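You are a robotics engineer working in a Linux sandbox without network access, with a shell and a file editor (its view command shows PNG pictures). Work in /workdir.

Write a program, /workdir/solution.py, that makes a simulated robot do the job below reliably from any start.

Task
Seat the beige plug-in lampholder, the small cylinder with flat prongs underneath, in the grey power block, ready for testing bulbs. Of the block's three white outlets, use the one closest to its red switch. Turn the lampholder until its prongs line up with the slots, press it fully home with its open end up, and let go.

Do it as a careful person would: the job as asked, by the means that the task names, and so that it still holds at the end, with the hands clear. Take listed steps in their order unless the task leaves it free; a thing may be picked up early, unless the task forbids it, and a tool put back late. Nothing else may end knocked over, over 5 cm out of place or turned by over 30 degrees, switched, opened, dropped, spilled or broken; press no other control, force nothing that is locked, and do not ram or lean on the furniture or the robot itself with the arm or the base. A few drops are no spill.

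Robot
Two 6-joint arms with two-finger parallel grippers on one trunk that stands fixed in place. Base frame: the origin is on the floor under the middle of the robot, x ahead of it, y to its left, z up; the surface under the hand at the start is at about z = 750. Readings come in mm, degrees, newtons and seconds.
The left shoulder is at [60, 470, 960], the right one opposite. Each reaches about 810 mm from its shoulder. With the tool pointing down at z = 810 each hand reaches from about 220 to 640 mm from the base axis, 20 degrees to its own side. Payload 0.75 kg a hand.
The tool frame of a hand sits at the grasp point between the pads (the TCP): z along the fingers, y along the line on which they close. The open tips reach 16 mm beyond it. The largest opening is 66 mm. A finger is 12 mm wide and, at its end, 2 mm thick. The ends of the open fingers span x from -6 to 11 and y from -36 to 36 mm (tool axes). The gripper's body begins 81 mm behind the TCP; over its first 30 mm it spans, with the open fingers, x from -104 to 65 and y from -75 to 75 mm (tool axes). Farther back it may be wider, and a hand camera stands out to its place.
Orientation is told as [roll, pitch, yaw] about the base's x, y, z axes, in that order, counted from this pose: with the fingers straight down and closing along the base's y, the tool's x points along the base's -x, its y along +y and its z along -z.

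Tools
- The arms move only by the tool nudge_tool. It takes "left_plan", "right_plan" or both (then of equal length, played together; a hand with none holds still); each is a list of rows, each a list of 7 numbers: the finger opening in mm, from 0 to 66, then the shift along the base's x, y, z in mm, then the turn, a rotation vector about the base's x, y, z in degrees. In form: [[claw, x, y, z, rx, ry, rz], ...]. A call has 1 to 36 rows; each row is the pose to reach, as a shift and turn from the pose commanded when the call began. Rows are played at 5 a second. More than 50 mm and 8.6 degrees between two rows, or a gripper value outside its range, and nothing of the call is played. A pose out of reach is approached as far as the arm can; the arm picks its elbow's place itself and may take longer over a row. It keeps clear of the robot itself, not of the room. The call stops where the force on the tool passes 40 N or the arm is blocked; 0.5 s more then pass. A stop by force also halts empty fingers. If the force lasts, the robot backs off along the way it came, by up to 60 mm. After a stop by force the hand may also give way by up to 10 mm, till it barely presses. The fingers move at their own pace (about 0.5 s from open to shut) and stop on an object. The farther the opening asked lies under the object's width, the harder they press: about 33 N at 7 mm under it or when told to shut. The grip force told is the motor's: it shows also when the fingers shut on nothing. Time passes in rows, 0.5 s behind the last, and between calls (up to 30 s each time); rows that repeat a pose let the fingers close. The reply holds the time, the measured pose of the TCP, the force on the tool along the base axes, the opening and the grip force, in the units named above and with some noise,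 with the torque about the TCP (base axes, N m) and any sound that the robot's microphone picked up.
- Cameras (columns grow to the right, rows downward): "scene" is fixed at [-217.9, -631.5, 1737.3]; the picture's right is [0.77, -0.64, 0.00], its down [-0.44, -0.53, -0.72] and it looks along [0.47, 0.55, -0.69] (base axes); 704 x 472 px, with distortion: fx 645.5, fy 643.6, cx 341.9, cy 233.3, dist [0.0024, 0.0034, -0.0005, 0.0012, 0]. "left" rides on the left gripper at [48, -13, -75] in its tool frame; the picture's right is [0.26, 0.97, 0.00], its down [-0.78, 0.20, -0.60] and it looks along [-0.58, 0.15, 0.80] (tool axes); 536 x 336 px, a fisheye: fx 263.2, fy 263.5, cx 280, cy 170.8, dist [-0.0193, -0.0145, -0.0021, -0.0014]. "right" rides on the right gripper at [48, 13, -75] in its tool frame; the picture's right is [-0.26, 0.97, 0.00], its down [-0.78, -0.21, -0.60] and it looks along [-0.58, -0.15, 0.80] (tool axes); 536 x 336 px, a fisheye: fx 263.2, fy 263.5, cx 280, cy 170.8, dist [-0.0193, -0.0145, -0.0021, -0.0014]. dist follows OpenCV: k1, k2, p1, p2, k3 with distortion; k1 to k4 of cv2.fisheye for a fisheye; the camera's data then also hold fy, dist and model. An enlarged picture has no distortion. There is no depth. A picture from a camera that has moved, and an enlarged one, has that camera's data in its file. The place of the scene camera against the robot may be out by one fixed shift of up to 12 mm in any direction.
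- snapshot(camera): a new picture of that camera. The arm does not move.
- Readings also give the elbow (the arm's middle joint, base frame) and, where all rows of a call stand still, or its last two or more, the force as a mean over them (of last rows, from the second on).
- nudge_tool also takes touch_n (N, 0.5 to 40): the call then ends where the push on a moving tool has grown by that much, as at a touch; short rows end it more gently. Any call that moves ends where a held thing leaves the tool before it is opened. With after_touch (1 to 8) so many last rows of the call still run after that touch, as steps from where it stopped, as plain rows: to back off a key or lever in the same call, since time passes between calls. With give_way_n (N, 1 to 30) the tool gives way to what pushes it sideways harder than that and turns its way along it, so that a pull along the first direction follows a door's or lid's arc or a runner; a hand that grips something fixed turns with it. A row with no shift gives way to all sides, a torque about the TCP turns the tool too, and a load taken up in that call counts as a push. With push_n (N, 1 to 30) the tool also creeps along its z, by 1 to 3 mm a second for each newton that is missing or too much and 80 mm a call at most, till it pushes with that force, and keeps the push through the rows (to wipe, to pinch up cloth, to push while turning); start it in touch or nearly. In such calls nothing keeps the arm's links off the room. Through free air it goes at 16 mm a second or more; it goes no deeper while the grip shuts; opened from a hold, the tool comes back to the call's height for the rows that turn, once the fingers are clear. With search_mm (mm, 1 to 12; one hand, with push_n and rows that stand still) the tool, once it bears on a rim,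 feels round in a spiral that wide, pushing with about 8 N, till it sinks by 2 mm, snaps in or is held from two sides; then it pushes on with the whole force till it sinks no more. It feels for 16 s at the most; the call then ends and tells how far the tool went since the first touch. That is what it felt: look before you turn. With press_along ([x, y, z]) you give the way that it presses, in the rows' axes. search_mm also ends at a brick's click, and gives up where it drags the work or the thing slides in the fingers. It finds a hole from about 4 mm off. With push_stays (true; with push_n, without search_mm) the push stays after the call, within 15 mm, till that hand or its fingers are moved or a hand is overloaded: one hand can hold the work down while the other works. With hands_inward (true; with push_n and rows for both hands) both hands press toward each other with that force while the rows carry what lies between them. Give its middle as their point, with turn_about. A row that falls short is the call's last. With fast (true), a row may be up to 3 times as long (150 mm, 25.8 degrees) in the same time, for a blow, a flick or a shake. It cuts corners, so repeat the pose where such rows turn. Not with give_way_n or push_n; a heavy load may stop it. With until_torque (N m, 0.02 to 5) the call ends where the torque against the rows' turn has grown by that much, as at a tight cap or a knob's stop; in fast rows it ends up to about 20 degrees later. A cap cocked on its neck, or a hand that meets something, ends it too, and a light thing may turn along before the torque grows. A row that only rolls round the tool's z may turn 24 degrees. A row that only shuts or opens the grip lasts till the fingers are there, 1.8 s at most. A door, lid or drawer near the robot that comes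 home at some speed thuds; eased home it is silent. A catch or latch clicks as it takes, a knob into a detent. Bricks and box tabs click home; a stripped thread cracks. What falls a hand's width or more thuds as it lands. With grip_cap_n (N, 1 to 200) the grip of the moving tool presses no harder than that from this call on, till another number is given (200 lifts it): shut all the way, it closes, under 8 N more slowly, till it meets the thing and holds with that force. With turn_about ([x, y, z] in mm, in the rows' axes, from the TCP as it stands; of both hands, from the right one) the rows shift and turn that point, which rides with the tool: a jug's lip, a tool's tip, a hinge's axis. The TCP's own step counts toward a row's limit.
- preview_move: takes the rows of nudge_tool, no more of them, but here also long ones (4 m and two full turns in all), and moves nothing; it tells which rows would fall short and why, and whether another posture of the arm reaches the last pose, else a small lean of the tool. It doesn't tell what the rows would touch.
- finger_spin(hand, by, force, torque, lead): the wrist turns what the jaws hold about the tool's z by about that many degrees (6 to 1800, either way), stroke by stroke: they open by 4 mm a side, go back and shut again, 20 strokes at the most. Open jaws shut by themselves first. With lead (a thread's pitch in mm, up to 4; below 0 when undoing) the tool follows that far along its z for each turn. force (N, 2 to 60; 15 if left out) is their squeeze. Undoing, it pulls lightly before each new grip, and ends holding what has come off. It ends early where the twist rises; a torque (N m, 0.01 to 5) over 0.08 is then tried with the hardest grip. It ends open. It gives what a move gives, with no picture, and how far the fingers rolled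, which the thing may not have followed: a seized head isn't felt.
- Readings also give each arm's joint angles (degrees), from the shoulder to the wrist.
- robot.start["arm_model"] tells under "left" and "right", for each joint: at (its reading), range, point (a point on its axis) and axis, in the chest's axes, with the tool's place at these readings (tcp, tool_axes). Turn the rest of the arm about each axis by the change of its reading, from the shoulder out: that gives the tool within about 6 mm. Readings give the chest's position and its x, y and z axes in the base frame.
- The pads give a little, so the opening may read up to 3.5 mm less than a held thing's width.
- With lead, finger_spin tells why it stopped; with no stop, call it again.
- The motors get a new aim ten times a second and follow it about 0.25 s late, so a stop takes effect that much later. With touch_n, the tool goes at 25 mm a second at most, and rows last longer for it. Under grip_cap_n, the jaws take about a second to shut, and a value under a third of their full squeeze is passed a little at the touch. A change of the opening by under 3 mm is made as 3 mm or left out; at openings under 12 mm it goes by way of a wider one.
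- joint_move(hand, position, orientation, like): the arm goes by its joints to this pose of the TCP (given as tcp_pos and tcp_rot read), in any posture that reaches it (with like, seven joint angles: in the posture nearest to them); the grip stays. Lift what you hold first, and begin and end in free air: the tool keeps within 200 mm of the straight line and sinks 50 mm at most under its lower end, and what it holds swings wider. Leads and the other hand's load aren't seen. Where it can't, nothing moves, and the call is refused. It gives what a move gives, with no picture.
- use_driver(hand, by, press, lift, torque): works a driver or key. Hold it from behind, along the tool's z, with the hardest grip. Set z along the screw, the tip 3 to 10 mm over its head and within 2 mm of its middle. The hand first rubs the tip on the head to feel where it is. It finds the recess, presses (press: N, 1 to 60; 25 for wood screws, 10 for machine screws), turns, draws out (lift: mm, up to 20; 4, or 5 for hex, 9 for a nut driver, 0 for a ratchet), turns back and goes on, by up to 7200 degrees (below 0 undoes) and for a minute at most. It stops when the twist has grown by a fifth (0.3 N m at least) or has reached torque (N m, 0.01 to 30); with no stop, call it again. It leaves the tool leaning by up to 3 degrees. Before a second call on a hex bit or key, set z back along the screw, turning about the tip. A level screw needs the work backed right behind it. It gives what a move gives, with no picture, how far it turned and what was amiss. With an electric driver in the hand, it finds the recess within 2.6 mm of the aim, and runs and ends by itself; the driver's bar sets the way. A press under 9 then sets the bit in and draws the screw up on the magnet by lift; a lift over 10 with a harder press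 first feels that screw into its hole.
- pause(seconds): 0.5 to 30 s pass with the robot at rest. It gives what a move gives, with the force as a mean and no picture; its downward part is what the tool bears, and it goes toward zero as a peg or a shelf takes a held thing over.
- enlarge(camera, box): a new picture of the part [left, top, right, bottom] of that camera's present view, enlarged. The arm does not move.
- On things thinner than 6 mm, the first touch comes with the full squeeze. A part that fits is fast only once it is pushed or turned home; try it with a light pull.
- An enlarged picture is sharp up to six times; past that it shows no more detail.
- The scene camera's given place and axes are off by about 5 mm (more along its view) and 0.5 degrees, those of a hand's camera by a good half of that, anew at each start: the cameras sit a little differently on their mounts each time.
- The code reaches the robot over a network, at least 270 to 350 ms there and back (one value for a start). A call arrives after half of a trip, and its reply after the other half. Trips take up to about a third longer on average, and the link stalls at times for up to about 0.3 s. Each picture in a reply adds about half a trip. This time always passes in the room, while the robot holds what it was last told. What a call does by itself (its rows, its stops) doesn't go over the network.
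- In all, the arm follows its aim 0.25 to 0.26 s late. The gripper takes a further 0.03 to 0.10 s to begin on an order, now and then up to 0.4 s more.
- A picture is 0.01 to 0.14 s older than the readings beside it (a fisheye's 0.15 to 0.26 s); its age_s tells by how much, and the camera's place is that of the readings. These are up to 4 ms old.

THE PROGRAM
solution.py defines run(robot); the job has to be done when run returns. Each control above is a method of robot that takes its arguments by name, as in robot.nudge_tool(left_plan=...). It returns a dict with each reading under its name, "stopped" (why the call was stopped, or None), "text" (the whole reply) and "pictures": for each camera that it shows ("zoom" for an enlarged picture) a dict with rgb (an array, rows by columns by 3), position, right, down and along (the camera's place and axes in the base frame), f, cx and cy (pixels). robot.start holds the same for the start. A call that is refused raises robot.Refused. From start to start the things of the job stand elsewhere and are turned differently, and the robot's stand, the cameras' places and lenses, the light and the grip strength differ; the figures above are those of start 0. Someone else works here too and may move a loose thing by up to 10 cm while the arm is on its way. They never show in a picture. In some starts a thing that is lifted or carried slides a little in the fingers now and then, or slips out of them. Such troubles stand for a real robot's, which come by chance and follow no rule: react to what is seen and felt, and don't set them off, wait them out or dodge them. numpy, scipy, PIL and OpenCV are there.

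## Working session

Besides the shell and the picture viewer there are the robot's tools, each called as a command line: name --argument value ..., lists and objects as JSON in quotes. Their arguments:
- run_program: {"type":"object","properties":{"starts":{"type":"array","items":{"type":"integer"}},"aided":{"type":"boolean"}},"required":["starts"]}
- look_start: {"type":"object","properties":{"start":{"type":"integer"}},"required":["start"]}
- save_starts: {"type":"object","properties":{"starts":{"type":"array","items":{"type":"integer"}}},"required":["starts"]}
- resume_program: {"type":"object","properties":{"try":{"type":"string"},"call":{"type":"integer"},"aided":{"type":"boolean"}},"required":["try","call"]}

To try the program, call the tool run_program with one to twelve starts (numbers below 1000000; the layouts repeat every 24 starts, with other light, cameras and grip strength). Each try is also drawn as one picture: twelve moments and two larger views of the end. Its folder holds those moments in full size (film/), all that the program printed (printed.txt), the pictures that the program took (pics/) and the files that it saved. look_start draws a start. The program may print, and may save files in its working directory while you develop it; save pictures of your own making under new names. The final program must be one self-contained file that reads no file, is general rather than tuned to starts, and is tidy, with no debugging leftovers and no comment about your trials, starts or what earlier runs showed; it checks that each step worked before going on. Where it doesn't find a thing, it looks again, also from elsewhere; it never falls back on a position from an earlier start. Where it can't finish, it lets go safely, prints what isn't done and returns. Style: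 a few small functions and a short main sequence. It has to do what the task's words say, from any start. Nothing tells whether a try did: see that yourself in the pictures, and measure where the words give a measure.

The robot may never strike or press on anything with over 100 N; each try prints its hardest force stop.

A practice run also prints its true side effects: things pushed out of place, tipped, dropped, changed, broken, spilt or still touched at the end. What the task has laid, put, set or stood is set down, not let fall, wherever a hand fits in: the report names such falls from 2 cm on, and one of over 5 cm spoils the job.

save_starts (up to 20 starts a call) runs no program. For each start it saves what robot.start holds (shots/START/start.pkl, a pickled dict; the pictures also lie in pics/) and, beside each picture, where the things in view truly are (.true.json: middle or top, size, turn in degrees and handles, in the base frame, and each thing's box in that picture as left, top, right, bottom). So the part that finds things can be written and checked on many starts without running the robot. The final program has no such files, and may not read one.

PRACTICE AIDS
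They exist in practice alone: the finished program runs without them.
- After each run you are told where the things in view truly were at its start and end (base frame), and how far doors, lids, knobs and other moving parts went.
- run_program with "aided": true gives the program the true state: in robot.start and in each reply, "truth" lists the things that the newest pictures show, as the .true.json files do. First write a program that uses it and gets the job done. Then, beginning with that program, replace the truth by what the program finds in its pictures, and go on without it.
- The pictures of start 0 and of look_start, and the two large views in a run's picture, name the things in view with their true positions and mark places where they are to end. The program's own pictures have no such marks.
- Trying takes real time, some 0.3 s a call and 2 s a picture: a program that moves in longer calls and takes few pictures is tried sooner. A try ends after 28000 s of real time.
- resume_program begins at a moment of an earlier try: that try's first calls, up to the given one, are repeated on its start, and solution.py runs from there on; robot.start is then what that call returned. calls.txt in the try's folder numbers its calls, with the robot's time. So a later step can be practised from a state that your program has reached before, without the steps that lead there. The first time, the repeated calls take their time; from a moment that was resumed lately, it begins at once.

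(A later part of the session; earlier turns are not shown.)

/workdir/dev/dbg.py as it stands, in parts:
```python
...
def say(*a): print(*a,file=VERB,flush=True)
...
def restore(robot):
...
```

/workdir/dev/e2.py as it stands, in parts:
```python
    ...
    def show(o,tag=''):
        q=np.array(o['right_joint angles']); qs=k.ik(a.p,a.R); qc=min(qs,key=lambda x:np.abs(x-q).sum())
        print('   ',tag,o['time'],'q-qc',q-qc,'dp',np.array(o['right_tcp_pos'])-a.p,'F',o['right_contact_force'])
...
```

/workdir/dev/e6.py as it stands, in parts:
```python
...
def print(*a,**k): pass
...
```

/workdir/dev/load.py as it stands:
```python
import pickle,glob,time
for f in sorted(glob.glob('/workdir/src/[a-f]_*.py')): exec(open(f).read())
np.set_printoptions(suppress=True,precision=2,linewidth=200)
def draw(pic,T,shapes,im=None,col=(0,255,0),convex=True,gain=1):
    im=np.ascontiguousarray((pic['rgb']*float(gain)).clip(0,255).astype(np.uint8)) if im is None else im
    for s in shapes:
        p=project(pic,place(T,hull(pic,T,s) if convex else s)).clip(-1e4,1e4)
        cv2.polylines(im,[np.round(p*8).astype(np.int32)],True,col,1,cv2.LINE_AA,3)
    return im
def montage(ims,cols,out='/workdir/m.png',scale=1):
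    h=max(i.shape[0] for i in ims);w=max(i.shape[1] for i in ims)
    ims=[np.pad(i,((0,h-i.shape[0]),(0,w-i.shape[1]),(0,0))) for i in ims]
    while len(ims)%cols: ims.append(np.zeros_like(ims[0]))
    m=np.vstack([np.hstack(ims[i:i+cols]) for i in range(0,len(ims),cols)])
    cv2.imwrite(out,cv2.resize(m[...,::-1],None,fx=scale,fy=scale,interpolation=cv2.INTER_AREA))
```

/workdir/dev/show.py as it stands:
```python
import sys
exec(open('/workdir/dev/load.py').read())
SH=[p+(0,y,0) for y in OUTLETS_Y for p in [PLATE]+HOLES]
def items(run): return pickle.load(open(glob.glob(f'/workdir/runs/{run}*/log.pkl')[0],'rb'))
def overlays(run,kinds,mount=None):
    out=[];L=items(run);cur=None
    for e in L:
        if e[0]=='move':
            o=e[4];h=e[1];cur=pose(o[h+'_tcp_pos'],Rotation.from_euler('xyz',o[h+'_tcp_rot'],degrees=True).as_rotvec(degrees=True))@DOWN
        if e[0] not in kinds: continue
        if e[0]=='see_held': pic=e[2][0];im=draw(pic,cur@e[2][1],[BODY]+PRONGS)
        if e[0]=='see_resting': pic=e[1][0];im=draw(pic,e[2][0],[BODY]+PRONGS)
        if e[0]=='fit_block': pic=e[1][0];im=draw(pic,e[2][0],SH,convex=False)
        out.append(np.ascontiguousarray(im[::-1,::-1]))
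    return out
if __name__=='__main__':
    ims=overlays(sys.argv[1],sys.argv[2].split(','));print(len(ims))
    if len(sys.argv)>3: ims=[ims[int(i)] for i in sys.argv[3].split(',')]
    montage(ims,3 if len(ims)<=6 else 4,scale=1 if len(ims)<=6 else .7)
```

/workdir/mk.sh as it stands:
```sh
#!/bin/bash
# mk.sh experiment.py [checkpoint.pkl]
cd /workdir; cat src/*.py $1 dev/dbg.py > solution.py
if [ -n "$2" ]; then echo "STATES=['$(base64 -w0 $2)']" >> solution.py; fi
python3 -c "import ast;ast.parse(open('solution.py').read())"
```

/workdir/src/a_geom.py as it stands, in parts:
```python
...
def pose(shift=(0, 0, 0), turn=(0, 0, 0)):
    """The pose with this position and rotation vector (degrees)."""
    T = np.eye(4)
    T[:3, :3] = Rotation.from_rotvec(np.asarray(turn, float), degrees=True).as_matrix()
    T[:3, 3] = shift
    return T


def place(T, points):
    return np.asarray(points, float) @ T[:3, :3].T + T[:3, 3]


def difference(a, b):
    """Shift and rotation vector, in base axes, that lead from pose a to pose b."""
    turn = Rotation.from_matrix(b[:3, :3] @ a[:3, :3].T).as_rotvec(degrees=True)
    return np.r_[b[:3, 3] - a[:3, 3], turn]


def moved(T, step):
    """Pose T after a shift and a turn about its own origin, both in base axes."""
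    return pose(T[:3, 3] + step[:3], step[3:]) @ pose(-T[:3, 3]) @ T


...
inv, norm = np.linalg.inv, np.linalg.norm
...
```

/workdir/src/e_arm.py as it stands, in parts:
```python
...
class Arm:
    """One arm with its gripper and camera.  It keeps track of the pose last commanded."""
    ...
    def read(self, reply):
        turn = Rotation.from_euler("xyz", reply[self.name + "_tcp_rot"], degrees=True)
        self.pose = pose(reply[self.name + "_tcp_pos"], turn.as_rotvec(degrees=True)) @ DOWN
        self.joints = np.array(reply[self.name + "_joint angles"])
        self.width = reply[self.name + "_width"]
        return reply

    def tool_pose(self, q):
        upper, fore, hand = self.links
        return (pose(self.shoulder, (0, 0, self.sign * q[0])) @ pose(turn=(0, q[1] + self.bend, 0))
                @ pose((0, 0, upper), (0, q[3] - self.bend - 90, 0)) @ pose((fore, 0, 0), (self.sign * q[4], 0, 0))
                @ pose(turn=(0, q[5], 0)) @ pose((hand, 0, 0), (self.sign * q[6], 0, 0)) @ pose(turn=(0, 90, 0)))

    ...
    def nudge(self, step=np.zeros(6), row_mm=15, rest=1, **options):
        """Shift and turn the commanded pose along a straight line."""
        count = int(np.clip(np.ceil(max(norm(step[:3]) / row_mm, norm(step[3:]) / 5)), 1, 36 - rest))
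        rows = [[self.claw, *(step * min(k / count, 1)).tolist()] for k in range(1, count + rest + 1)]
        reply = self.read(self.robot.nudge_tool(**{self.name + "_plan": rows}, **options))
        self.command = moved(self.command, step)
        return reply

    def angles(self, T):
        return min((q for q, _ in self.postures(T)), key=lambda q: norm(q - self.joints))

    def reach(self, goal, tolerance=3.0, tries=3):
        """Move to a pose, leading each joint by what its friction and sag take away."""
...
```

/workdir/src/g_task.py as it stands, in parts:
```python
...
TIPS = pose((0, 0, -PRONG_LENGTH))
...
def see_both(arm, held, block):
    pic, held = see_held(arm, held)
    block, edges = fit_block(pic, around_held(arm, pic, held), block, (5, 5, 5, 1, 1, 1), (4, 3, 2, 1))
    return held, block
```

run_program --starts '[7,19,1,2]' --aided true

```text
start 7: the program ran to its end; ended at 53 s after 37 calls; force stops 0; side effects: socket adapter is still touched; picture: runs/016_start7/film.png
truly, at the start (base frame, mm): plug-in lampholder middle [335.0, -16.0, 778.0], turned 94.0 degrees; right bench outlet middle [540.0, -45.0, 781.0], turned -90.0 degrees; reset button middle [530.0, -84.0, 792.0], slid to -0.0 (shut 0.0, open 3.0); power block switch middle [540.0, -142.0, 794.0], turned to -12.0 degrees (shut -12.0, open 12.0); dimmer knob middle [540.0, -213.0, 797.0], turned to 135.0 degrees (shut -135.0, open 135.0); test button middle [550.0, -84.0, 792.0], slid to -0.0 (shut 0.0, open 3.0); pliers middle [483.0, -249.0, 758.0], turned 88.0 degrees; insulating tape middle [550.0, -322.0, 759.0], turned -90.0 degrees; cross screwdriver middle [645.0, -225.0, 765.0], turned -84.0 degrees; battery cap middle [625.0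, 73.0, 759.0], turned 99.0 degrees; outlet tester middle [628.0, 159.0, 763.0], turned -107.0 degrees; voltage pen middle [635.0, 0.0, 759.0], turned 99.0 degrees
truly, at the end (base frame, mm): plug-in lampholder middle [535.0, -68.0, 831.0], turned 90.0 degrees; right bench outlet middle [540.0, -45.0, 781.0], turned -90.0 degrees; reset button middle [530.0, -84.0, 792.0], slid to -0.0 (shut 0.0, open 3.0); test button middle [550.0, -84.0, 792.0], slid to -0.0 (shut 0.0, open 3.0); power block switch middle [540.0, -142.0, 794.0], turned to -12.0 degrees (shut -12.0, open 12.0); voltage pen button middle [638.0, -14.0, 770.0], slid to -0.0 (shut 0.0, open 2.0); dimmer knob middle [540.0, -213.0, 797.0], turned to 135.0 degrees (shut -135.0, open 135.0); voltage pen middle [635.0, 0.0, 759.0], turned 99.0 degrees; battery cap middle [625.0, 73.0, 759.0], turned 99.0 degrees; cross screwdriver middle [645.0, -225.0, 765.0], turned -84.0 degrees; pliers middle [483.0, -249.0, 758.0], turned 88.0 degrees; chrome cover plate middle [750.0, -80.0, 760.0], turned -90.0 degrees; outlet tester middle [628.0, 159.0, 763.0], turned -107.0 degrees; insulating tape middle [550.0, -322.0, 759.0], turned -90.0 degrees; extension cord middle [492.0, 538.0, 754.0]; warm white globe bulb middle [905.0, -127.0, 802.0], turned 180.0 degrees
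truly, parts that move: reset button slides from 0 (shut) to 3 (open) mm: -0 at the start, -0 to -0 on the way, -0 at the end; power block switch turns from -12 (shut) to 12 (open) degrees: -12 at the start, -12 to -12 on the way, -12 at the end; dimmer knob turns from -135 (shut) to 135 (open) degrees: 135 at the start, 135 to 135 on the way, 135 at the end; test button slides from 0 (shut) to 3 (open) mm: -0 at the start, -0 to -0 on the way, -0 at the end; fourth lampholder turns from -2 (shut) to 2 (open) degrees: 0 at the start, 0 to 0 on the way, 0 at the end; voltage pen button slides from 0 (shut) to 2 (open) mm: -0 at the start, -0 to -0 on the way, -0 at the end
checkpoint 37
right [  28.9   45.7    0.    72.3 -123.5  -42.5   95.7]

start 19: the program ran to its end; ended at 64 s after 45 calls; force stops 0; side effects: socket adapter is still touched; picture: runs/016_start19/film.png
truly, at the start (base frame, mm): plug-in lampholder middle [375.0, 40.0, 778.0], turned 106.0 degrees; right bench outlet middle [490.0, -95.0, 781.0], turned -90.0 degrees; reset button middle [480.0, -134.0, 792.0], slid to -0.0 (shut 0.0, open 3.0); power block switch middle [490.0, -192.0, 794.0], turned to -12.0 degrees (shut -12.0, open 12.0); dimmer knob middle [490.0, -263.0, 797.0], turned to 135.0 degrees (shut -135.0, open 135.0); test button middle [500.0, -134.0, 792.0], slid to -0.0 (shut 0.0, open 3.0); outlet tester middle [578.0, 109.0, 763.0], turned -107.0 degrees; battery cap middle [575.0, 23.0, 759.0], turned 99.0 degrees; pliers middle [433.0, -299.0, 758.0], turned 88.0 degrees; voltage pen middle [585.0, -50.0, 759.0], turned 99.0 degrees; fourth lampholder middle [529.0, 403.0, 767.0], turned to 0.0 degrees (shut -2.0, open 2.0); insulating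 tape middle [500.0, -372.0, 759.0], turned -90.0 degrees; cross screwdriver middle [595.0, -275.0, 765.0], turned -84.0 degrees
truly, at the end (base frame, mm): plug-in lampholder middle [485.0, -116.0, 831.0], turned 90.0 degrees; right bench outlet middle [490.0, -95.0, 781.0], turned -90.0 degrees; reset button middle [480.0, -134.0, 792.0], slid to -0.0 (shut 0.0, open 3.0); test button middle [500.0, -134.0, 792.0], slid to -0.0 (shut 0.0, open 3.0); power block switch middle [490.0, -192.0, 794.0], turned to -12.0 degrees (shut -12.0, open 12.0); voltage pen button middle [588.0, -64.0, 770.0], slid to -0.0 (shut 0.0, open 2.0); dimmer knob middle [490.0, -263.0, 797.0], turned to 135.0 degrees (shut -135.0, open 135.0); voltage pen middle [585.0, -50.0, 759.0], turned 99.0 degrees; battery cap middle [575.0, 23.0, 759.0], turned 99.0 degrees; cross screwdriver middle [595.0, -275.0, 765.0], turned -84.0 degrees; pliers middle [433.0, -299.0, 758.0], turned 88.0 degrees; chrome cover plate middle [700.0, -130.0, 760.0], turned -90.0 degrees; insulating tape middle [500.0, -372.0, 759.0], turned -90.0 degrees; outlet tester middle [578.0, 109.0, 763.0], turned -107.0 degrees; extension cord middle [442.0, 488.0, 754.0]; neutral cord tail middle [431.0, 535.0, 753.0]
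truly, parts that move: reset button slides from 0 (shut) to 3 (open) mm: -0 at the start, -0 to -0 on the way, -0 at the end; power block switch turns from -12 (shut) to 12 (open) degrees: -12 at the start, -12 to -12 on the way, -12 at the end; dimmer knob turns from -135 (shut) to 135 (open) degrees: 135 at the start, 135 to 135 on the way, 135 at the end; test button slides from 0 (shut) to 3 (open) mm: -0 at the start, -0 to -0 on the way, -0 at the end; fourth lampholder turns from -2 (shut) to 2 (open) degrees: 0 at the start, 0 to 0 on the way, 0 at the end; voltage pen button slides from 0 (shut) to 2 (open) mm: -0 at the start, -0 to -0 on the way, -0 at the end
checkpoint 45
right [  27.7   32.3    0.   100.    75.2   34.  -104.8]

start 1: the program ran to its end; ended at 41 s after 26 calls; force stops 0; side effects: none; picture: runs/016_start1/film.png
truly, at the start (base frame, mm): plug-in lampholder middle [225.0, -52.0, 778.0], turned 27.0 degrees; right bench outlet middle [490.0, -45.0, 781.0], turned -90.0 degrees; dimmer knob middle [490.0, -213.0, 797.0], turned to 135.0 degrees (shut -135.0, open 135.0); power block switch middle [490.0, -142.0, 794.0], turned to -12.0 degrees (shut -12.0, open 12.0); reset button middle [480.0, -84.0, 792.0], slid to -0.0 (shut 0.0, open 3.0); pliers middle [433.0, -249.0, 758.0], turned 88.0 degrees; test button middle [500.0, -84.0, 792.0], slid to -0.0 (shut 0.0, open 3.0); insulating tape middle [500.0, -322.0, 759.0], turned -90.0 degrees; cross screwdriver middle [595.0, -225.0, 765.0], turned -84.0 degrees; battery cap middle [575.0, 73.0, 759.0], turned 99.0 degrees; voltage pen middle [585.0, 0.0, 759.0], turned 99.0 degrees; outlet tester middle [578.0, 159.0, 763.0], turned -107.0 degrees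; chrome cover plate middle [700.0, -80.0, 760.0], turned -90.0 degrees; sponge middle [600.0, -520.0, 816.0]
truly, at the end (base frame, mm): plug-in lampholder middle [235.0, -18.0, 768.0], turned 32.0 degrees; right bench outlet middle [490.0, -45.0, 781.0], turned -90.0 degrees; reset button middle [480.0, -84.0, 792.0], slid to -0.0 (shut 0.0, open 3.0); power block switch middle [490.0, -142.0, 794.0], turned to -12.0 degrees (shut -12.0, open 12.0); dimmer knob middle [490.0, -213.0, 797.0], turned to 135.0 degrees (shut -135.0, open 135.0); pliers middle [433.0, -249.0, 758.0], turned 88.0 degrees; fourth lampholder middle [529.0, 453.0, 767.0], turned to 0.0 degrees (shut -2.0, open 2.0); voltage pen middle [585.0, 0.0, 759.0], turned 99.0 degrees; insulating tape middle [500.0, -322.0, 759.0], turned -90.0 degrees; extension cord middle [442.0, 538.0, 754.0]; battery cap middle [575.0, 73.0, 759.0], turned 99.0 degrees; cross screwdriver middle [595.0, -225.0, 765.0], turned -84.0 degrees; neutral cord tail middle [431.0, 585.0, 753.0]; extension cord plug middle [506.0, 562.0, 760.0], turned -121.0 degrees; outlet tester middle [578.0, 159.0, 763.0], turned -107.0 degrees; live cord tail middle [447.0, 601.0, 753.0]
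truly, parts that move: dimmer knob turns from -135 (shut) to 135 (open) degrees: 135 at the start, 135 to 135 on the way, 135 at the end; power block switch turns from -12 (shut) to 12 (open) degrees: -12 at the start, -12 to -12 on the way, -12 at the end; reset button slides from 0 (shut) to 3 (open) mm: -0 at the start, -0 to -0 on the way, -0 at the end; test button slides from 0 (shut) to 3 (open) mm: -0 at the start, -0 to -0 on the way, -0 at the end; fourth lampholder turns from -2 (shut) to 2 (open) degrees: 0 at the start, 0 to 0 on the way, 0 at the end
_run(Proxy(robot))
         ~~~~^^^^^^^^^^^^^^
  File "solution.py", line 708, in run
    arm,held=take(arms,block)
             ~~~~^^^^^^^^^^^^
  File "solution.py", line 755, in g
    try: r=f(*a,**k)
           ~^^^^^^^^
  File "solution.py", line 663, in take
    seen, lamp = close_in(arm, lamp, way[:2])
                 ~~~~~~~~^^^^^^^^^^^^^^^^^^^^
  File "solution.py", line 636, in close_in
    seen = look_again(arm, look_again(arm, lamp, 110) if far else lamp, 50)
                           ~~~~~~~~~~^^^^^^^^^^^^^^^^
  File "solution.py", line 619, in look_again
    raise Setback("the lampholder is no longer where it was")
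<run_path>.Setback: the lampholder is no longer where it was

start 2: the program ran to its end; ended at 32 s after 20 calls; force stops 0; side effects: none; picture: runs/016_start2/film.png
truly, at the start (base frame, mm): plug-in lampholder middle [229.0, 37.0, 778.0], turned 173.0 degrees; right bench outlet middle [540.0, -95.0, 781.0], turned -90.0 degrees; reset button middle [530.0, -134.0, 792.0], slid to -0.0 (shut 0.0, open 3.0); test button middle [550.0, -134.0, 792.0], slid to -0.0 (shut 0.0, open 3.0); battery cap middle [625.0, 23.0, 759.0], turned 99.0 degrees; outlet tester middle [628.0, 109.0, 763.0], turned -107.0 degrees; power block switch middle [540.0, -192.0, 794.0], turned to -12.0 degrees (shut -12.0, open 12.0); dimmer knob middle [540.0, -263.0, 797.0], turned to 135.0 degrees (shut -135.0, open 135.0); voltage pen middle [635.0, -50.0, 759.0], turned 99.0 degrees; pliers middle [483.0, -299.0, 758.0], turned 88.0 degrees; insulating tape middle [550.0, -372.0, 759.0], turned -90.0 degrees
truly, at the end (base frame, mm): plug-in lampholder middle [229.0, 37.0, 778.0], turned 173.0 degrees; right bench outlet middle [540.0, -95.0, 781.0], turned -90.0 degrees; reset button middle [530.0, -134.0, 792.0], slid to -0.0 (shut 0.0, open 3.0); test button middle [550.0, -134.0, 792.0], slid to -0.0 (shut 0.0, open 3.0); battery cap middle [625.0, 23.0, 759.0], turned 99.0 degrees; extension cord middle [492.0, 488.0, 754.0]; outlet tester middle [628.0, 109.0, 763.0], turned -107.0 degrees; fourth lampholder middle [579.0, 403.0, 767.0], turned to 0.0 degrees (shut -2.0, open 2.0); neutral cord tail middle [481.0, 535.0, 753.0]; power block switch middle [540.0, -192.0, 794.0], turned to -12.0 degrees (shut -12.0, open 12.0); voltage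 pen middle [635.0, -50.0, 759.0], turned 99.0 degrees; live cord tail middle [497.0, 551.0, 753.0]; white lead middle [544.0, 566.0, 780.0]; wire nut middle [468.0, 594.0, 757.0], turned -152.0 degrees; wire nut middle [479.0, 618.0, 757.0], turned -127.0 degrees; dimmer knob middle [540.0, -263.0, 797.0], turned to 135.0 degrees (shut -135.0, open 135.0)
truly, parts that move: reset button slides from 0 (shut) to 3 (open) mm: -0 at the start, -0 to -0 on the way, -0 at the end; test button slides from 0 (shut) to 3 (open) mm: -0 at the start, -0 to -0 on the way, -0 at the end; power block switch turns from -12 (shut) to 12 (open) degrees: -12 at the start, -12 to -12 on the way, -12 at the end; dimmer knob turns from -135 (shut) to 135 (open) degrees: 135 at the start, 135 to 135 on the way, 135 at the end; fourth lampholder turns from -2 (shut) to 2 (open) degrees: 0 at the start, 0 to 0 on the way, 0 at the end
_run(Proxy(robot))
         ~~~~^^^^^^^^^^^^^^
  File "solution.py", line 708, in run
    arm,held=take(arms,block)
             ~~~~^^^^^^^^^^^^
  File "solution.py", line 755, in g
    try: r=f(*a,**k)
           ~^^^^^^^^
  File "solution.py", line 663, in take
    seen, lamp = close_in(arm, lamp, way[:2])
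                 ~~~~~~~~^^^^^^^^^^^^^^^^^^^^
  File "solution.py", line 636, in close_in
    seen = look_again(arm, look_again(arm, lamp, 110) if far else lamp, 50)
                           ~~~~~~~~~~^^^^^^^^^^^^^^^^
  File "solution.py", line 619, in look_again
    raise Setback("the lampholder is no longer where it was")
<run_path>.Setback: the lampholder is no longer where it was
```

```bash
cd /workdir; for s in 1 2; do grep -v '^ *File\|^ *[~^]' runs/016_start$s/verbose.txt | tail -32 | head -24 | cut -c1-200; echo; done; python3 - <<'E'
exec(open('dev/show.py').read().split('if __name__')[0])
ims=overlays('016_start1',['see_resting'])+overlays('016_start2',['see_resting'])
print(len(ims));montage(ims,5,scale=.6)
E
```

```text
choose_grasp right [[242.6 -68.3 794.5] z[-70.  39. -60.] yaw-119]
    joint r 12.4 step None  -> [315.6, -110.6, 911.0] [1.2, -52.5, 150.1] F [4.4, 3.1, 3.4] w 65.9 
    nudge r 14.5 step [ 66.    1.6   0.2 -64.5   0.5  -0.3  -0.4]  -> [317.4, -111.6, 847.2] [0.1, -52.8, 150.7] F [3.5, 2.9, 4.6] w 65.9 
see_resting [[222.7 -57.7 764.5] z[  2.   3. 100.] yaw-120] 0.63 -9.69 truth ([225.0, -52.0, 778.0], 27.0, 0)
see_resting [[220.2 -56.3 763.4] z[  2.   5. 100.] yaw-151] 0.73 15.37 truth ([225.0, -52.0, 778.0], 27.0, 0)
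    nudge r 18.2 step [ 66.  -51.   31.6 -34.8  -3.    1.3  -0. ]  -> [266.5, -81.0, 811.8] [5.2, -52.3, 146.4] F [-2.3, -3.5, 4.5] w 65.9 
see_resting [[222.4  -9.7 762.7] z[ 55. -83.   4.] yaw37] 0.69 0.00 truth ([235.0, -18.0, 768.0], 32.0, 90)
choose_grasp right [[238.5 -32.7 771.4] z[-45.  42. -79.] yaw34]
    nudge r 21.1 step [ 66.   21.2 -10.8  43.3   0.    0.    0. ]  -> [281.8, -93.3, 837.8] [9.2, -53.0, 143.2] F [-2.3, -1.1, -8.5] w 65.9 
    nudge r 23.1 step [66.   0.   0.  77.2  0.   0.   0. ]  -> [285.5, -90.5, 914.9] [9.3, -53.0, 143.1] F [-2.2, -0.3, -8.3] w 65.9 
    joint r 27.7 step None  -> [278.3, -71.9, 909.1] [-13.6, 36.1, -64.8] F [-11.8, -9.6, -0.4] w 65.9 
    nudge r 29.6 step [ 66.    1.7   1.7 -57.    0.6  -0.3  -0.3]  -> [282.5, -69.4, 856.3] [-12.1, 36.6, -63.7] F [1.9, 2.9, 5.3] w 65.9 
see_resting [[230.5 -15.9 759.1] z[ 53. -85.   2.] yaw-148] 0.46 7.54 truth ([235.0, -18.0, 768.0], 32.0, 90)
see_resting [[230.3 -15.9 757.6] z[ 53. -85.   4.] yaw-149] 0.61 24.34 truth ([235.0, -18.0, 768.0], 32.0, 90)
    nudge r 33.1 step [ 66.  -19.5  19.1 -43.1  -2.1  -0.9  -1.8]  -> [263.3, -51.2, 813.4] [-11.8, 34.5, -65.2] F [3.1, 2.4, 5.2] w 65.9 
see_resting [[228.5 -13.8 757.9] z[ 53. -85.   4.] yaw-148] 0.44 27.54 truth ([235.0, -18.0, 768.0], 32.0, 90)
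choose_grasp right [[243.5 -37.4 771.5] z[-34.  49. -80.] yaw32]
    nudge r 36.0 step [ 66.   12.5 -12.5  49.2   0.    0.    0. ]  -> [269.5, -67.3, 843.1] [-14.8, 33.3, -66.9] F [-2.6, -1.3, -8.8] w 65.9 
    nudge r 37.6 step [66.   0.   0.  71.9  0.   0.   0. ]  -> [272.3, -64.9, 913.2] [-14.8, 33.3, -66.9] F [-1.8, -1.1, -8.8] w 65.9 
    joint r 38.8 step None  -> [273.5, -83.7, 899.1] [-5.1, 36.1, -60.5] F [10.8, 11.6, -2.1] w 65.9 
    nudge r 40.7 step [ 66.    1.9   0.7 -56.6   0.4  -0.3  -0.2]  -> [276.3, -81.7, 857.4] [-2.1, 36.9, -59.0] F [1.0, 2.7, 6.3] w 65.9 
see_resting [[229.8 -15.6 759.3] z[ 53. -85.   2.] yaw-148] 0.33 -0.35 truth ([235.0, -18.0, 768.0], 32.0, 90)
take SETBACK the lampholder is no longer where it was
Traceback (most recent call last):

fit_block [[531.7  56.1 822.8] z[  6.  -2. 100.] yaw-150] 160 truth ([229.0, 37.0, 778.0], 173.0, 0)
fit_block [[651.7  48.1 786.2] z[  0.  -1. 100.] yaw-3] 181 truth ([229.0, 37.0, 778.0], 173.0, 0)
find_block [[ 541.4 -109.6  790. ] z[  0.  -0. 100.] yaw88]
    joint r 6.2 step None  -> [330.8, -82.1, 1003.4] [-0.9, 15.5, 14.5] F [-13.0, -16.0, -6.3] w 66.0 
see_resting [[238.7  36.1 768.6] z[  2.  -1. 100.] yaw88] 0.88 0.00 truth ([229.0, 37.0, 778.0], 173.0, 0)
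find_lampholder [[238.7  36.1 766.5] z[ -0.  -0. 100.] yaw88] False
choose_grasp left [[242.   38.3 794.5] z[-67. -43. -60.] yaw-57]
    joint r 9.9 step None  -> [350.8, -327.4, 1021.6] [-0.2, 1.9, 20.0] F [13.5, 6.9, 4.8] w 66.0 
    joint l 12.6 step None  -> [312.2, 88.0, 909.3] [-1.8, -52.8, -145.6] F [-14.0, 11.6, 1.6] w 66.0 
    nudge l 14.7 step [ 66.   -0.9  -1.9 -64.4  -0.4  -0.3  -0. ]  -> [313.1, 84.6, 848.7] [-0.2, -52.7, -147.1] F [4.9, -1.6, 4.5] w 66.0 
see_resting [[260.4  68.1 910.1] z[-25.  97.   1.] yaw-167] 0.48 -45.03 truth ([229.0, 37.0, 778.0], 173.0, 0)
see_resting [[274.3  95.8 868.6] z[  1.  -1. 100.] yaw112] 0.54 -55.41 truth ([229.0, 37.0, 778.0], 173.0, 0)
    nudge l 18.8 step [66.   8.8 43.4 84.4  0.4 -1.1  0.2]  -> [320.7, 125.7, 916.1] [-2.1, -52.8, -145.5] F [16.3, -11.9, -5.4] w 66.0 
    nudge l 20.1 step [66.  -2.5 -3.4  2.1 -0.5  0.2  0. ]  -> [319.3, 125.4, 918.1] [-2.1, -53.0, -145.4] F [17.9, -11.0, -4.0] w 66.0 
see_resting [[251.7 145.3 928.2] z[ 48. -88.   3.] yaw31] 0.58 0.00 truth ([229.0, 37.0, 778.0], 173.0, 0)
choose_grasp right [[265.8 121.1 771.4] z[-41.  46. -79.] yaw29]
    joint l 23.9 step None  -> [351.0, 327.7, 1020.3] [0.2, 1.9, -20.3] F [14.0, -7.6, 5.0] w 66.0 
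    joint r 26.3 step None  -> [304.5, 75.2, 905.0] [-13.5, 35.2, -69.1] F [-15.4, -21.9, -0.4] w 66.0 
    nudge r 28.1 step [ 66.   -0.8   1.5 -58.    0.5  -0.1   0.1]  -> [305.3, 79.2, 851.4] [-12.9, 36.1, -69.1] F [2.1, 1.6, 4.8] w 66.0 
    nudge r 29.6 step [66.   1.6  3.2 23.2  1.9 -1.3  0.1]  -> [304.6, 79.3, 851.5] [-12.8, 36.3, -68.6] F [1.9, 3.1, -5.0] w 66.0 
    nudge r 30.9 step [66.   1.1 -0.4  0.5 -0.4 -0.3 -0.4]  -> [304.8, 79.7, 851.3] [-12.7, 36.1, -68.9] F [14.4, 18.1, -4.9] w 66.0 
see_resting [[208.5  -1.1 728.6] z[-40.  92.   0.] yaw-156] 0.20 -74.30 truth ([229.0, 37.0, 778.0], 173.0, 0)
take SETBACK the lampholder is no longer where it was
Traceback (most recent call last):

14
```

View /workdir/m.png

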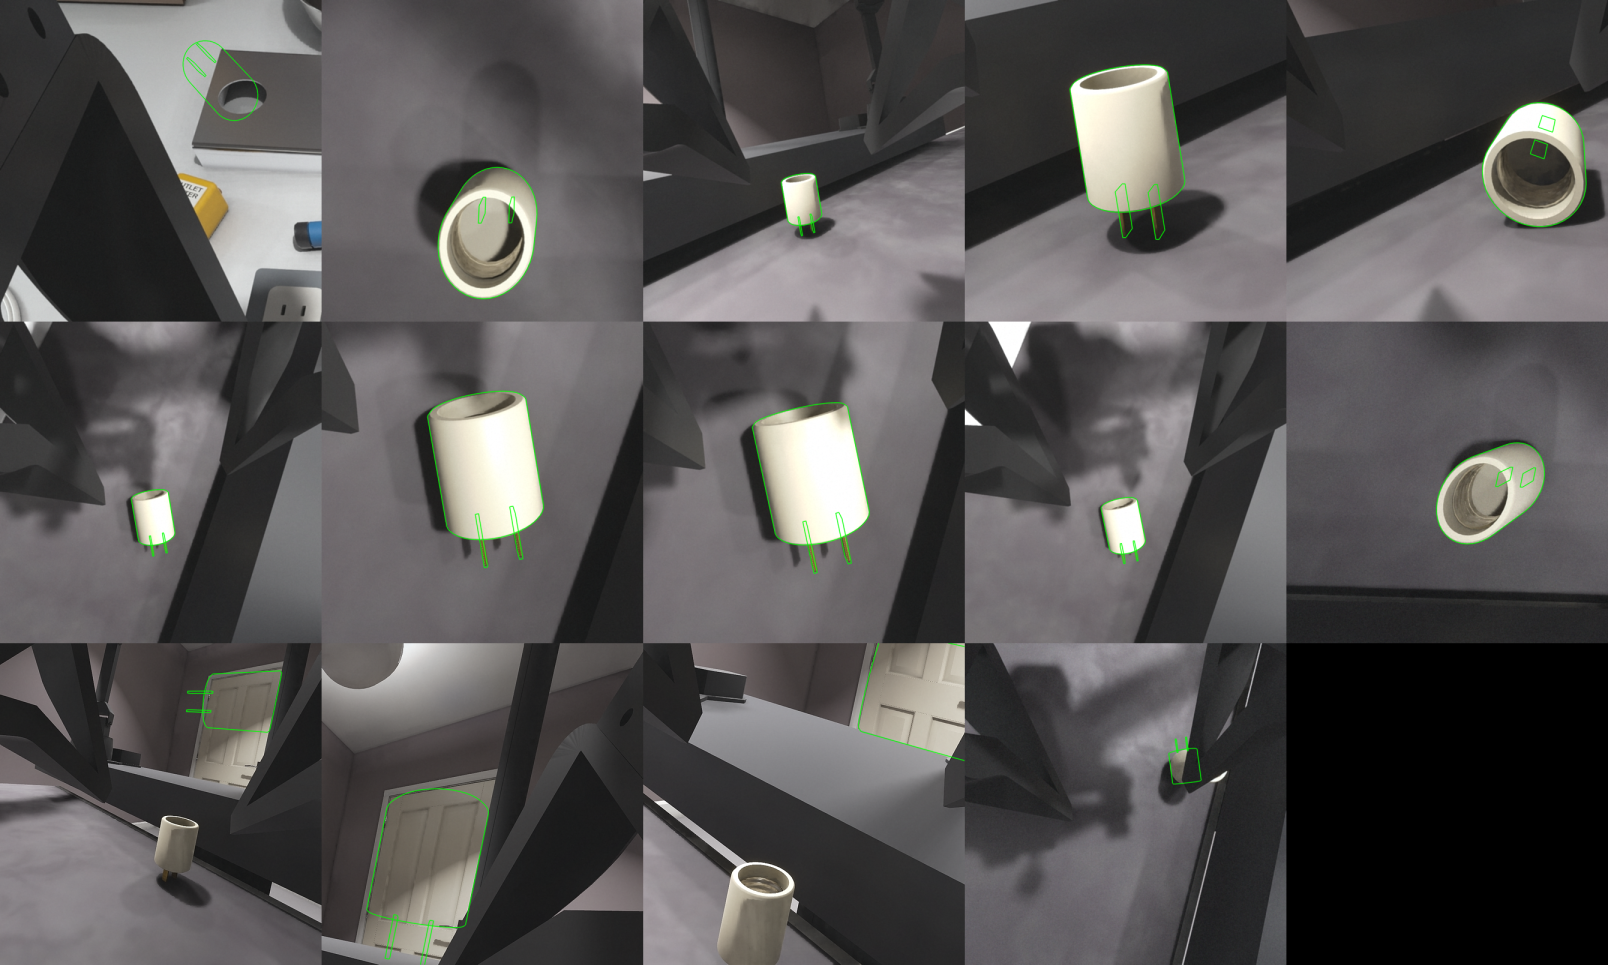

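```bash
cd /workdir; cat > dev/r_common.py <<'E'

STIFFNESS = np.array([43, 265, 1e9, 227, 10, 37, 10])
def jac(arm,q,point):
    local=place(inv(arm.tool_pose(q)),point)
    return np.array([place(arm.tool_pose(q+dq),local)-point for dq in 0.01*np.eye(7)])/np.radians(0.01)/1000
def bend(arm,q,point,force):
    return np.degrees(jac(arm,q,point)@force/STIFFNESS)
class S: pass
def setup(robot):
    arms,st=restore(robot);s=S();s.arms=arms;s.arm=arms[st['index']];s.held=st['held'];s.block=st['block'];s.turn=st['turn'];return s
def look(s,tag=''):
    s.held,s.block=see_both(s.arm,s.held,s.block);return rel(s,tag)
def rel(s,tag=''):
    r=inv(s.block@s.turn)@s.arm.pose@s.held@TIPS
    say('REL',tag,'tips',r[:3,3],'rot',difference(pose(),r)[3:],'lag',np.delete(s.arm.angles(s.arm.command)-s.arm.angles(s.arm.pose),2))
    return r
def tool_at(s,x,y,z,turn=(0,0,0)): return s.block@s.turn@pose((x,y,z),turn)@inv(TIPS)@inv(s.held)
def play(arm,poses,**opt):
    rows=[[arm.claw,*difference(arm.command,T).tolist()] for T in poses]
    reply=arm.read(arm.robot.nudge_tool(**{arm.name+'_plan':rows},**opt));arm.command=poses[-1];return reply
E
cat dev/r_common.py - > dev/r1.py <<'E'
def run(robot):
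    s=setup(robot);arm=s.arm;look(s)
    for z in (8,4):
        arm.reach(tool_at(s,0,-4,z),0.5,1);look(s,z)
    goal=tool_at(s,0,-4,0);q=arm.angles(goal);point=(goal@s.held@TIPS)[:3,3]
    lead=arm.leads.mean(0);lead[1]=arm.leads[1,1];lead[3]=arm.leads[0,3]
    say('leads',arm.leads,'bend/N',bend(arm,q,point,np.array([0,0,-1.]))*10)
    for F in (0,0.5,1,2,4,8,12,16,8,4,2,1,0):
        T=arm.tool_pose(q+lead+bend(arm,q,point,np.array([0,0,-F])))
        d=difference(arm.command,T)
        o=arm.nudge(d,row_mm=4,rest=3);say('mean',o[arm.name+'_mean force']);look(s,f'F={F}')
E
./mk.sh dev/r1.py runs/016_start7/check37.pkl
```

```text
(no output)
```

resume_program --try "016_start7" --call 37 --aided true

```text
start 7: the program ran to its end; ended at 91 s after 31 calls; force stops 0; side effects: socket adapter is still touched; picture: runs/017_start7/film.png
truly, at the start (base frame, mm): plug-in lampholder middle [335.0, -16.0, 778.0], turned 94.0 degrees; right bench outlet middle [540.0, -45.0, 781.0], turned -90.0 degrees; reset button middle [530.0, -84.0, 792.0], slid to -0.0 (shut 0.0, open 3.0); power block switch middle [540.0, -142.0, 794.0], turned to -12.0 degrees (shut -12.0, open 12.0); dimmer knob middle [540.0, -213.0, 797.0], turned to 135.0 degrees (shut -135.0, open 135.0); test button middle [550.0, -84.0, 792.0], slid to -0.0 (shut 0.0, open 3.0); pliers middle [483.0, -249.0, 758.0], turned 88.0 degrees; insulating tape middle [550.0, -322.0, 759.0], turned -90.0 degrees; cross screwdriver middle [645.0, -225.0, 765.0], turned -84.0 degrees; battery cap middle [625.0, 73.0, 759.0], turned 99.0 degrees; outlet tester middle [628.0, 159.0, 763.0], turned -107.0 degrees; voltage pen middle [635.0, 0.0, 759.0], turned 99.0 degrees
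truly, at the end (base frame, mm): plug-in lampholder middle [542.0, -49.0, 819.0], turned 92.0 degrees; right bench outlet middle [540.0, -45.0, 781.0], turned -90.0 degrees; test button middle [550.0, -84.0, 792.0], slid to -0.0 (shut 0.0, open 3.0); reset button middle [530.0, -84.0, 792.0], slid to -0.0 (shut 0.0, open 3.0); power block switch middle [540.0, -142.0, 794.0], turned to -12.0 degrees (shut -12.0, open 12.0); voltage pen button middle [638.0, -14.0, 770.0], slid to -0.0 (shut 0.0, open 2.0); voltage pen middle [635.0, 0.0, 759.0], turned 99.0 degrees; dimmer knob middle [540.0, -213.0, 797.0], turned to 135.0 degrees (shut -135.0, open 135.0); battery cap middle [625.0, 73.0, 759.0], turned 99.0 degrees; cross screwdriver middle [645.0, -225.0, 765.0], turned -84.0 degrees; chrome cover plate middle [750.0, -80.0, 760.0], turned -90.0 degrees; pliers middle [483.0, -249.0, 758.0], turned 88.0 degrees; outlet tester middle [628.0, 159.0, 763.0], turned -107.0 degrees; insulating tape middle [550.0, -322.0, 759.0], turned -90.0 degrees; fourth lampholder middle [579.0, 453.0, 767.0], turned to 0.0 degrees (shut -2.0, open 2.0); parts dish middle [890.0, 45.0, 771.0], turned -90.0 degrees
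truly, parts that move: reset button slides from 0 (shut) to 3 (open) mm: -0 at the start, -0 to -0 on the way, -0 at the end; power block switch turns from -12 (shut) to 12 (open) degrees: -12 at the start, -12 to -12 on the way, -12 at the end; dimmer knob turns from -135 (shut) to 135 (open) degrees: 135 at the start, 135 to 135 on the way, 135 at the end; test button slides from 0 (shut) to 3 (open) mm: -0 at the start, -0 to -0 on the way, -0 at the end; voltage pen button slides from 0 (shut) to 2 (open) mm: -0 at the start, -0 to -0 on the way, -0 at the end; fourth lampholder turns from -2 (shut) to 2 (open) degrees: 0 at the start, 0 to 0 on the way, 0 at the end
```

```bash
cd /workdir; grep -v '^see_held\|^fit_block' runs/017_start7/verbose.txt | cut -c1-200 | sed 's/   */ /g'
```

```text
REL tips [ -4.2 -22.5 12.4] rot [ 0.3 -0.2 -0.5] lag [-0.1 -2.5 -0.2 0.6 0. -0.5]
 nudge r 54.9 step [ 0. 2.2 18.1 -26.3 -1.6 2.1 0.6] -> [549.4, -57.7, 842.7] [3.0, -46.9, 75.3] F [-19.6, -10.8, 3.8] w 33.9 
REL 8 tips [ 0.1 -7. 4.5] rot [-0.1 -0.1 -1.5] lag [ 0.2 -0.3 -1.2 -0.5 -0.3 0.9]
 nudge r 56.8 step [ 0. -0.9 2.4 -2.8 -0.2 -0.7 2.3] -> [548.8, -54.2, 840.4] [1.9, -46.7, 78.3] F [-16.0, -10.1, 4.2] w 33.9 
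REL 4 tips [-0.1 -4.3 2.2] rot [-0.6 -0.6 1. ] lag [ 0.1 -0.4 -0.9 -0. -0.3 0.3]
leads [[-0.1 -2.4 0. -0.9 -0.2 -0.3 -0.2]
 [ 0.1 -0.3 0. 0. 0.6 0.1 0.5]] bend/N [ 0. 1.4 0. 0.9 -6.1 -0.2 -0.2]
 nudge r 59.1 step [ 0. 1.8 -0.6 -2.6 0.7 0.5 -1.2] -> [549.9, -52.4, 840.5] [2.8, -47.5, 77.0] F [-3.0, -2.3, 5.6] w 33.9 
mean [-4.49, -3.0, 4.87]
REL F=0 tips [ 0.4 -2.4 2.3] rot [-0.3 -0.1 0.2] lag [-0. -0.5 -0.3 0.1 0.3 0.2]
 nudge r 61.4 step [ 0. -0.3 -0.7 -1.6 -0.3 -0. 0.1] -> [549.9, -52.9, 838.9] [2.8, -47.3, 76.9] F [-8.2, -5.3, 4.4] w 33.9 
mean [-5.87, -3.05, 4.72]
REL F=0.5 tips [ 0.4 -2.8 0.6] rot [-0.2 -0. 0.5] lag [-0. -0.5 -0.3 -0. 0.2 0.1]
 nudge r 63.8 step [ 0. -0.3 -0.7 -1.6 -0.3 -0. 0.1] -> [550.0, -52.9, 838.5] [2.5, -47.0, 77.2] F [-6.7, -3.9, 4.5] w 33.9 
mean [-14.42, -8.04, 5.42]
REL F=1 tips [ 0.7 -3.1 0.2] rot [-0.6 -0.4 0.3] lag [-0.1 -0.4 -0.1 0.2 0.2 -0.3]
 nudge r 66.1 step [ 0. -0.7 -1.4 -3.2 -0.6 -0.1 0.3] -> [550.1, -52.8, 838.4] [2.4, -47.0, 77.4] F [1.8, 1.2, 6.6] w 33.9 
mean [1.06, 0.58, 6.57]
REL F=2 tips [ 0.7 -3. 0.2] rot [-0.6 -0.4 0.4] lag [-0.1 -0.4 0.1 -0.3 0.2 -0.2]
 nudge r 68.6 step [ 0. -1.3 -2.8 -6.3 -1.2 -0.2 0.6] -> [550.1, -52.7, 838.4] [2.1, -47.0, 77.7] F [8.0, 5.3, 9.7] w 33.9 
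mean [6.55, 4.25, 8.7]
REL F=4 tips [ 0.8 -3.1 0.2] rot [-0.7 -0.6 0.4] lag [-0.1 -0.1 0.3 -1.6 0.1 -0. ]
 nudge r 71.5 step [ 0. -2.7 -5.8 -12.5 -2.4 -0.3 1.2] -> [548.7, -53.8, 838.0] [-0.2, -45.7, 80.3] F [-4.0, 2.9, 12.7] w 33.9 
mean [0.65, 3.94, 11.92]
REL F=8 tips [ 0.8 -3.6 0.3] rot [ 0.8 -2. 1.2] lag [-0.5 0.9 0.3 -1.8 -0.3 -0.2]
 nudge r 74.4 step [ 0. -2.8 -6. -12.2 -2.4 -0.3 1.2] -> [547.6, -54.2, 837.8] [-2.1, -44.7, 82.9] F [14.9, 13.2, 17.7] w 33.9 
mean [14.34, 12.52, 17.14]
REL F=12 tips [ 0.6 -4.3 0.3] rot [ 0.8 -3.3 2.6] lag [-0.7 1.7 0.8 -2.6 -0.3 0.1]
 nudge r 77.3 step [ 0. -2.8 -6.3 -11.9 -2.3 -0.3 1.2] -> [546.2, -54.6, 838.0] [-4.0, -43.4, 85.4] F [2.9, 7.8, 23.1] w 33.9 
mean [2.7, 7.83, 22.17]
REL F=16 tips [ 0.3 -5.2 0.2] rot [ 0.1 -4.6 2.6] lag [-1. 2.5 1.2 -3. -0.4 -0. ]
 nudge r 80.7 step [ 0. 5.6 12.3 24.1 4.7 0.6 -2.5] -> [547.9, -56.3, 838.2] [-1.1, -44.9, 81.8] F [-2.4, -0.7, 14.5] w 33.9 
mean [-3.51, -0.81, 15.38]
REL F=8 tips [ 0.6 -5.4 0.5] rot [ 2.8 -2.9 1.7] lag [-0.4 1.2 0.3 -0.6 0.1 -0.1]
 nudge r 83.6 step [ 0. 2.7 5.8 12.5 2.4 0.3 -1.2] -> [550.1, -56.8, 838.1] [0.9, -46.0, 79.1] F [-2.8, -3.4, 10.6] w 33.9 
mean [-4.72, -3.53, 9.93]
REL F=4 tips [ 1.6 -4.7 0.7] rot [ 3.9 -1.5 1.1] lag [-0. 0.4 -0.1 -0. 0.2 -0.1]
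 nudge r 86.1 step [ 0. 1.3 2.8 6.3 1.2 0.2 -0.6] -> [550.7, -55.9, 838.4] [1.6, -46.5, 78.1] F [-7.6, -5.5, 8.0] w 33.9 
mean [-6.04, -4.99, 7.41]
REL F=2 tips [ 2.2 -3.5 0.8] rot [ 4.4 -1.2 0.1] lag [ 0. -0. -0.3 0.4 0.1 -0.1]
 nudge r 88.4 step [ 0. 0.7 1.4 3.2 0.6 0.1 -0.3] -> [550.9, -55.7, 838.4] [2.1, -46.6, 77.4] F [-7.0, -4.9, 4.8] w 33.9 
mean [-6.84, -4.73, 5.08]
REL F=1 tips [ 2.2 -3.1 0.7] rot [ 4.5 -0.9 -0.3] lag [ 0. -0.2 -0.3 0.8 0.1 -0.4]
 nudge r 90.7 step [ 0. 0.7 1.3 3.2 0.6 0.1 -0.3] -> [551.1, -54.5, 838.7] [2.4, -47.1, 77.2] F [-2.9, -2.9, 4.9] w 33.9 
mean [-3.01, -2.17, 3.84]
REL F=0 tips [ 2. -1.3 0.9] rot [ 5.1 -0.8 0.7] lag [ 0.1 -0.5 -0.3 0.6 0.2 0.1]
```

```bash
cd /workdir; cat > dev/fitk.py <<'E'
exec(open('/workdir/dev/show.py').read().split('if __name__')[0])
exec(open('/workdir/src/g_task.py').read())
exec(open('/workdir/dev/r_common.py').read())
import sys
run,chk=sys.argv[1:3]
st=pickle.load(open(glob.glob(f'/workdir/runs/{chk}*/check*.pkl')[0],'rb'))
a=Arm.__new__(Arm);a.__dict__.update(st['arms'][st['index']]);held=st['held']
np.set_printoptions(formatter={'float':lambda x:f'{x:6.2f}'})
for e in items(run):
    if e[0]!='move': continue
    _,h,n,k,o=e;a.read(o);a.command=moved(a.command,np.array(k[h+'_plan'][-1][1:]))
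    q=a.angles(a.pose);lag=a.angles(a.command)-q
    J=jac(a,q,(a.pose@held@TIPS)[:3,3])
    print(o['time'],'q',np.delete(q,2),'lag',np.delete(lag,2),'F',np.array(o.get(h+'_mean force',o[h+'_contact_force'])),'M',np.array(o[h+'_moment']))
print(np.delete(J,2,0))
E
python3 dev/fitk.py 017 016_start7
```

```text
54.9 q [ 30.14  49.12  67.03 -125.99 -43.20  99.31] lag [  0.21  -0.30  -1.25  -0.54  -0.31   0.94] F [-19.60 -10.80   3.80] M [  0.06  -0.14  -0.24]
56.8 q [ 30.28  50.22  65.19 -126.79 -44.66  98.35] lag [  0.07  -0.36  -0.92  -0.01  -0.35   0.30] F [-16.00 -10.10   4.20] M [ -0.10  -0.25  -0.22]
59.1 q [ 30.24  50.50  65.06 -125.49 -44.42  98.17] lag [ -0.04  -0.46  -0.26   0.11   0.34   0.22] F [ -4.49  -3.00   4.87] M [ -0.10   0.22   0.37]
61.4 q [ 30.25  50.59  65.12 -125.66 -44.29  98.29] lag [ -0.05  -0.47  -0.28  -0.03   0.20   0.09] F [ -5.87  -3.05   4.72] M [  0.10   0.20   0.16]
63.8 q [ 30.32  50.63  64.96 -126.23 -44.27  98.62] lag [ -0.12  -0.44  -0.07   0.23   0.18  -0.25] F [-14.42  -8.04   5.42] M [ -0.06   0.08   0.12]
66.1 q [ 30.32  50.69  64.85 -126.26 -44.35  98.53] lag [ -0.11  -0.37   0.14  -0.35   0.24  -0.18] F [  1.06   0.58   6.57] M [  0.04   0.28   0.25]
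68.6 q [ 30.35  50.66  64.91 -126.27 -44.23  98.34] lag [ -0.14  -0.06   0.26  -1.56   0.08  -0.02] F [  6.55   4.25   8.70] M [  0.22   0.46   0.20]
71.5 q [ 30.68  50.20  65.19 -128.44 -43.89  98.45] lag [ -0.47   0.94   0.35  -1.85  -0.34  -0.19] F [  0.65   3.94  11.92] M [  0.44  -0.25  -0.42]
74.4 q [ 30.91  50.03  65.07 -130.10 -43.99  98.10] lag [ -0.70   1.66   0.83  -2.65  -0.31   0.09] F [ 14.34  12.52  17.14] M [  0.46   0.45   0.02]
77.3 q [ 31.24  49.72  65.04 -132.18 -44.00  98.16] lag [ -1.04   2.51   1.23  -3.02  -0.38  -0.03] F [  2.70   7.83  22.17] M [  0.49   0.08  -0.19]
80.7 q [ 30.61  49.93  65.28 -129.67 -44.33  98.31] lag [ -0.41   1.21   0.26  -0.63   0.10  -0.06] F [ -3.51  -0.81  15.38] M [ -0.18   0.13   0.21]
83.6 q [ 30.21  50.24  65.26 -127.80 -44.34  98.44] lag [ -0.01   0.36  -0.10  -0.04   0.19  -0.12] F [ -4.72  -3.53   9.93] M [ -0.21   0.32   0.32]
86.1 q [ 30.17  50.35  65.24 -127.00 -44.22  98.46] lag [  0.04  -0.03  -0.25   0.38   0.10  -0.11] F [ -6.04  -4.99   7.41] M [ -0.18   0.17   0.33]
88.4 q [ 30.16  50.40  65.22 -126.82 -44.19  98.79] lag [  0.05  -0.21  -0.32   0.82   0.09  -0.42] F [ -6.84  -4.73   5.08] M [ -0.10   0.07   0.24]
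90.7 q [ 30.12  50.57  65.08 -126.03 -44.27  98.30] lag [  0.08  -0.53  -0.28   0.65   0.19   0.08] F [ -3.01  -2.17   3.84] M [ -0.09   0.19   0.39]
[[ -0.42   0.49  -0.00]
 [ -0.14  -0.08  -0.63]
 [ -0.27  -0.15  -0.36]
 [ -0.02   0.13   0.11]
 [  0.23  -0.02   0.01]
 [ -0.03   0.01   0.00]]
```

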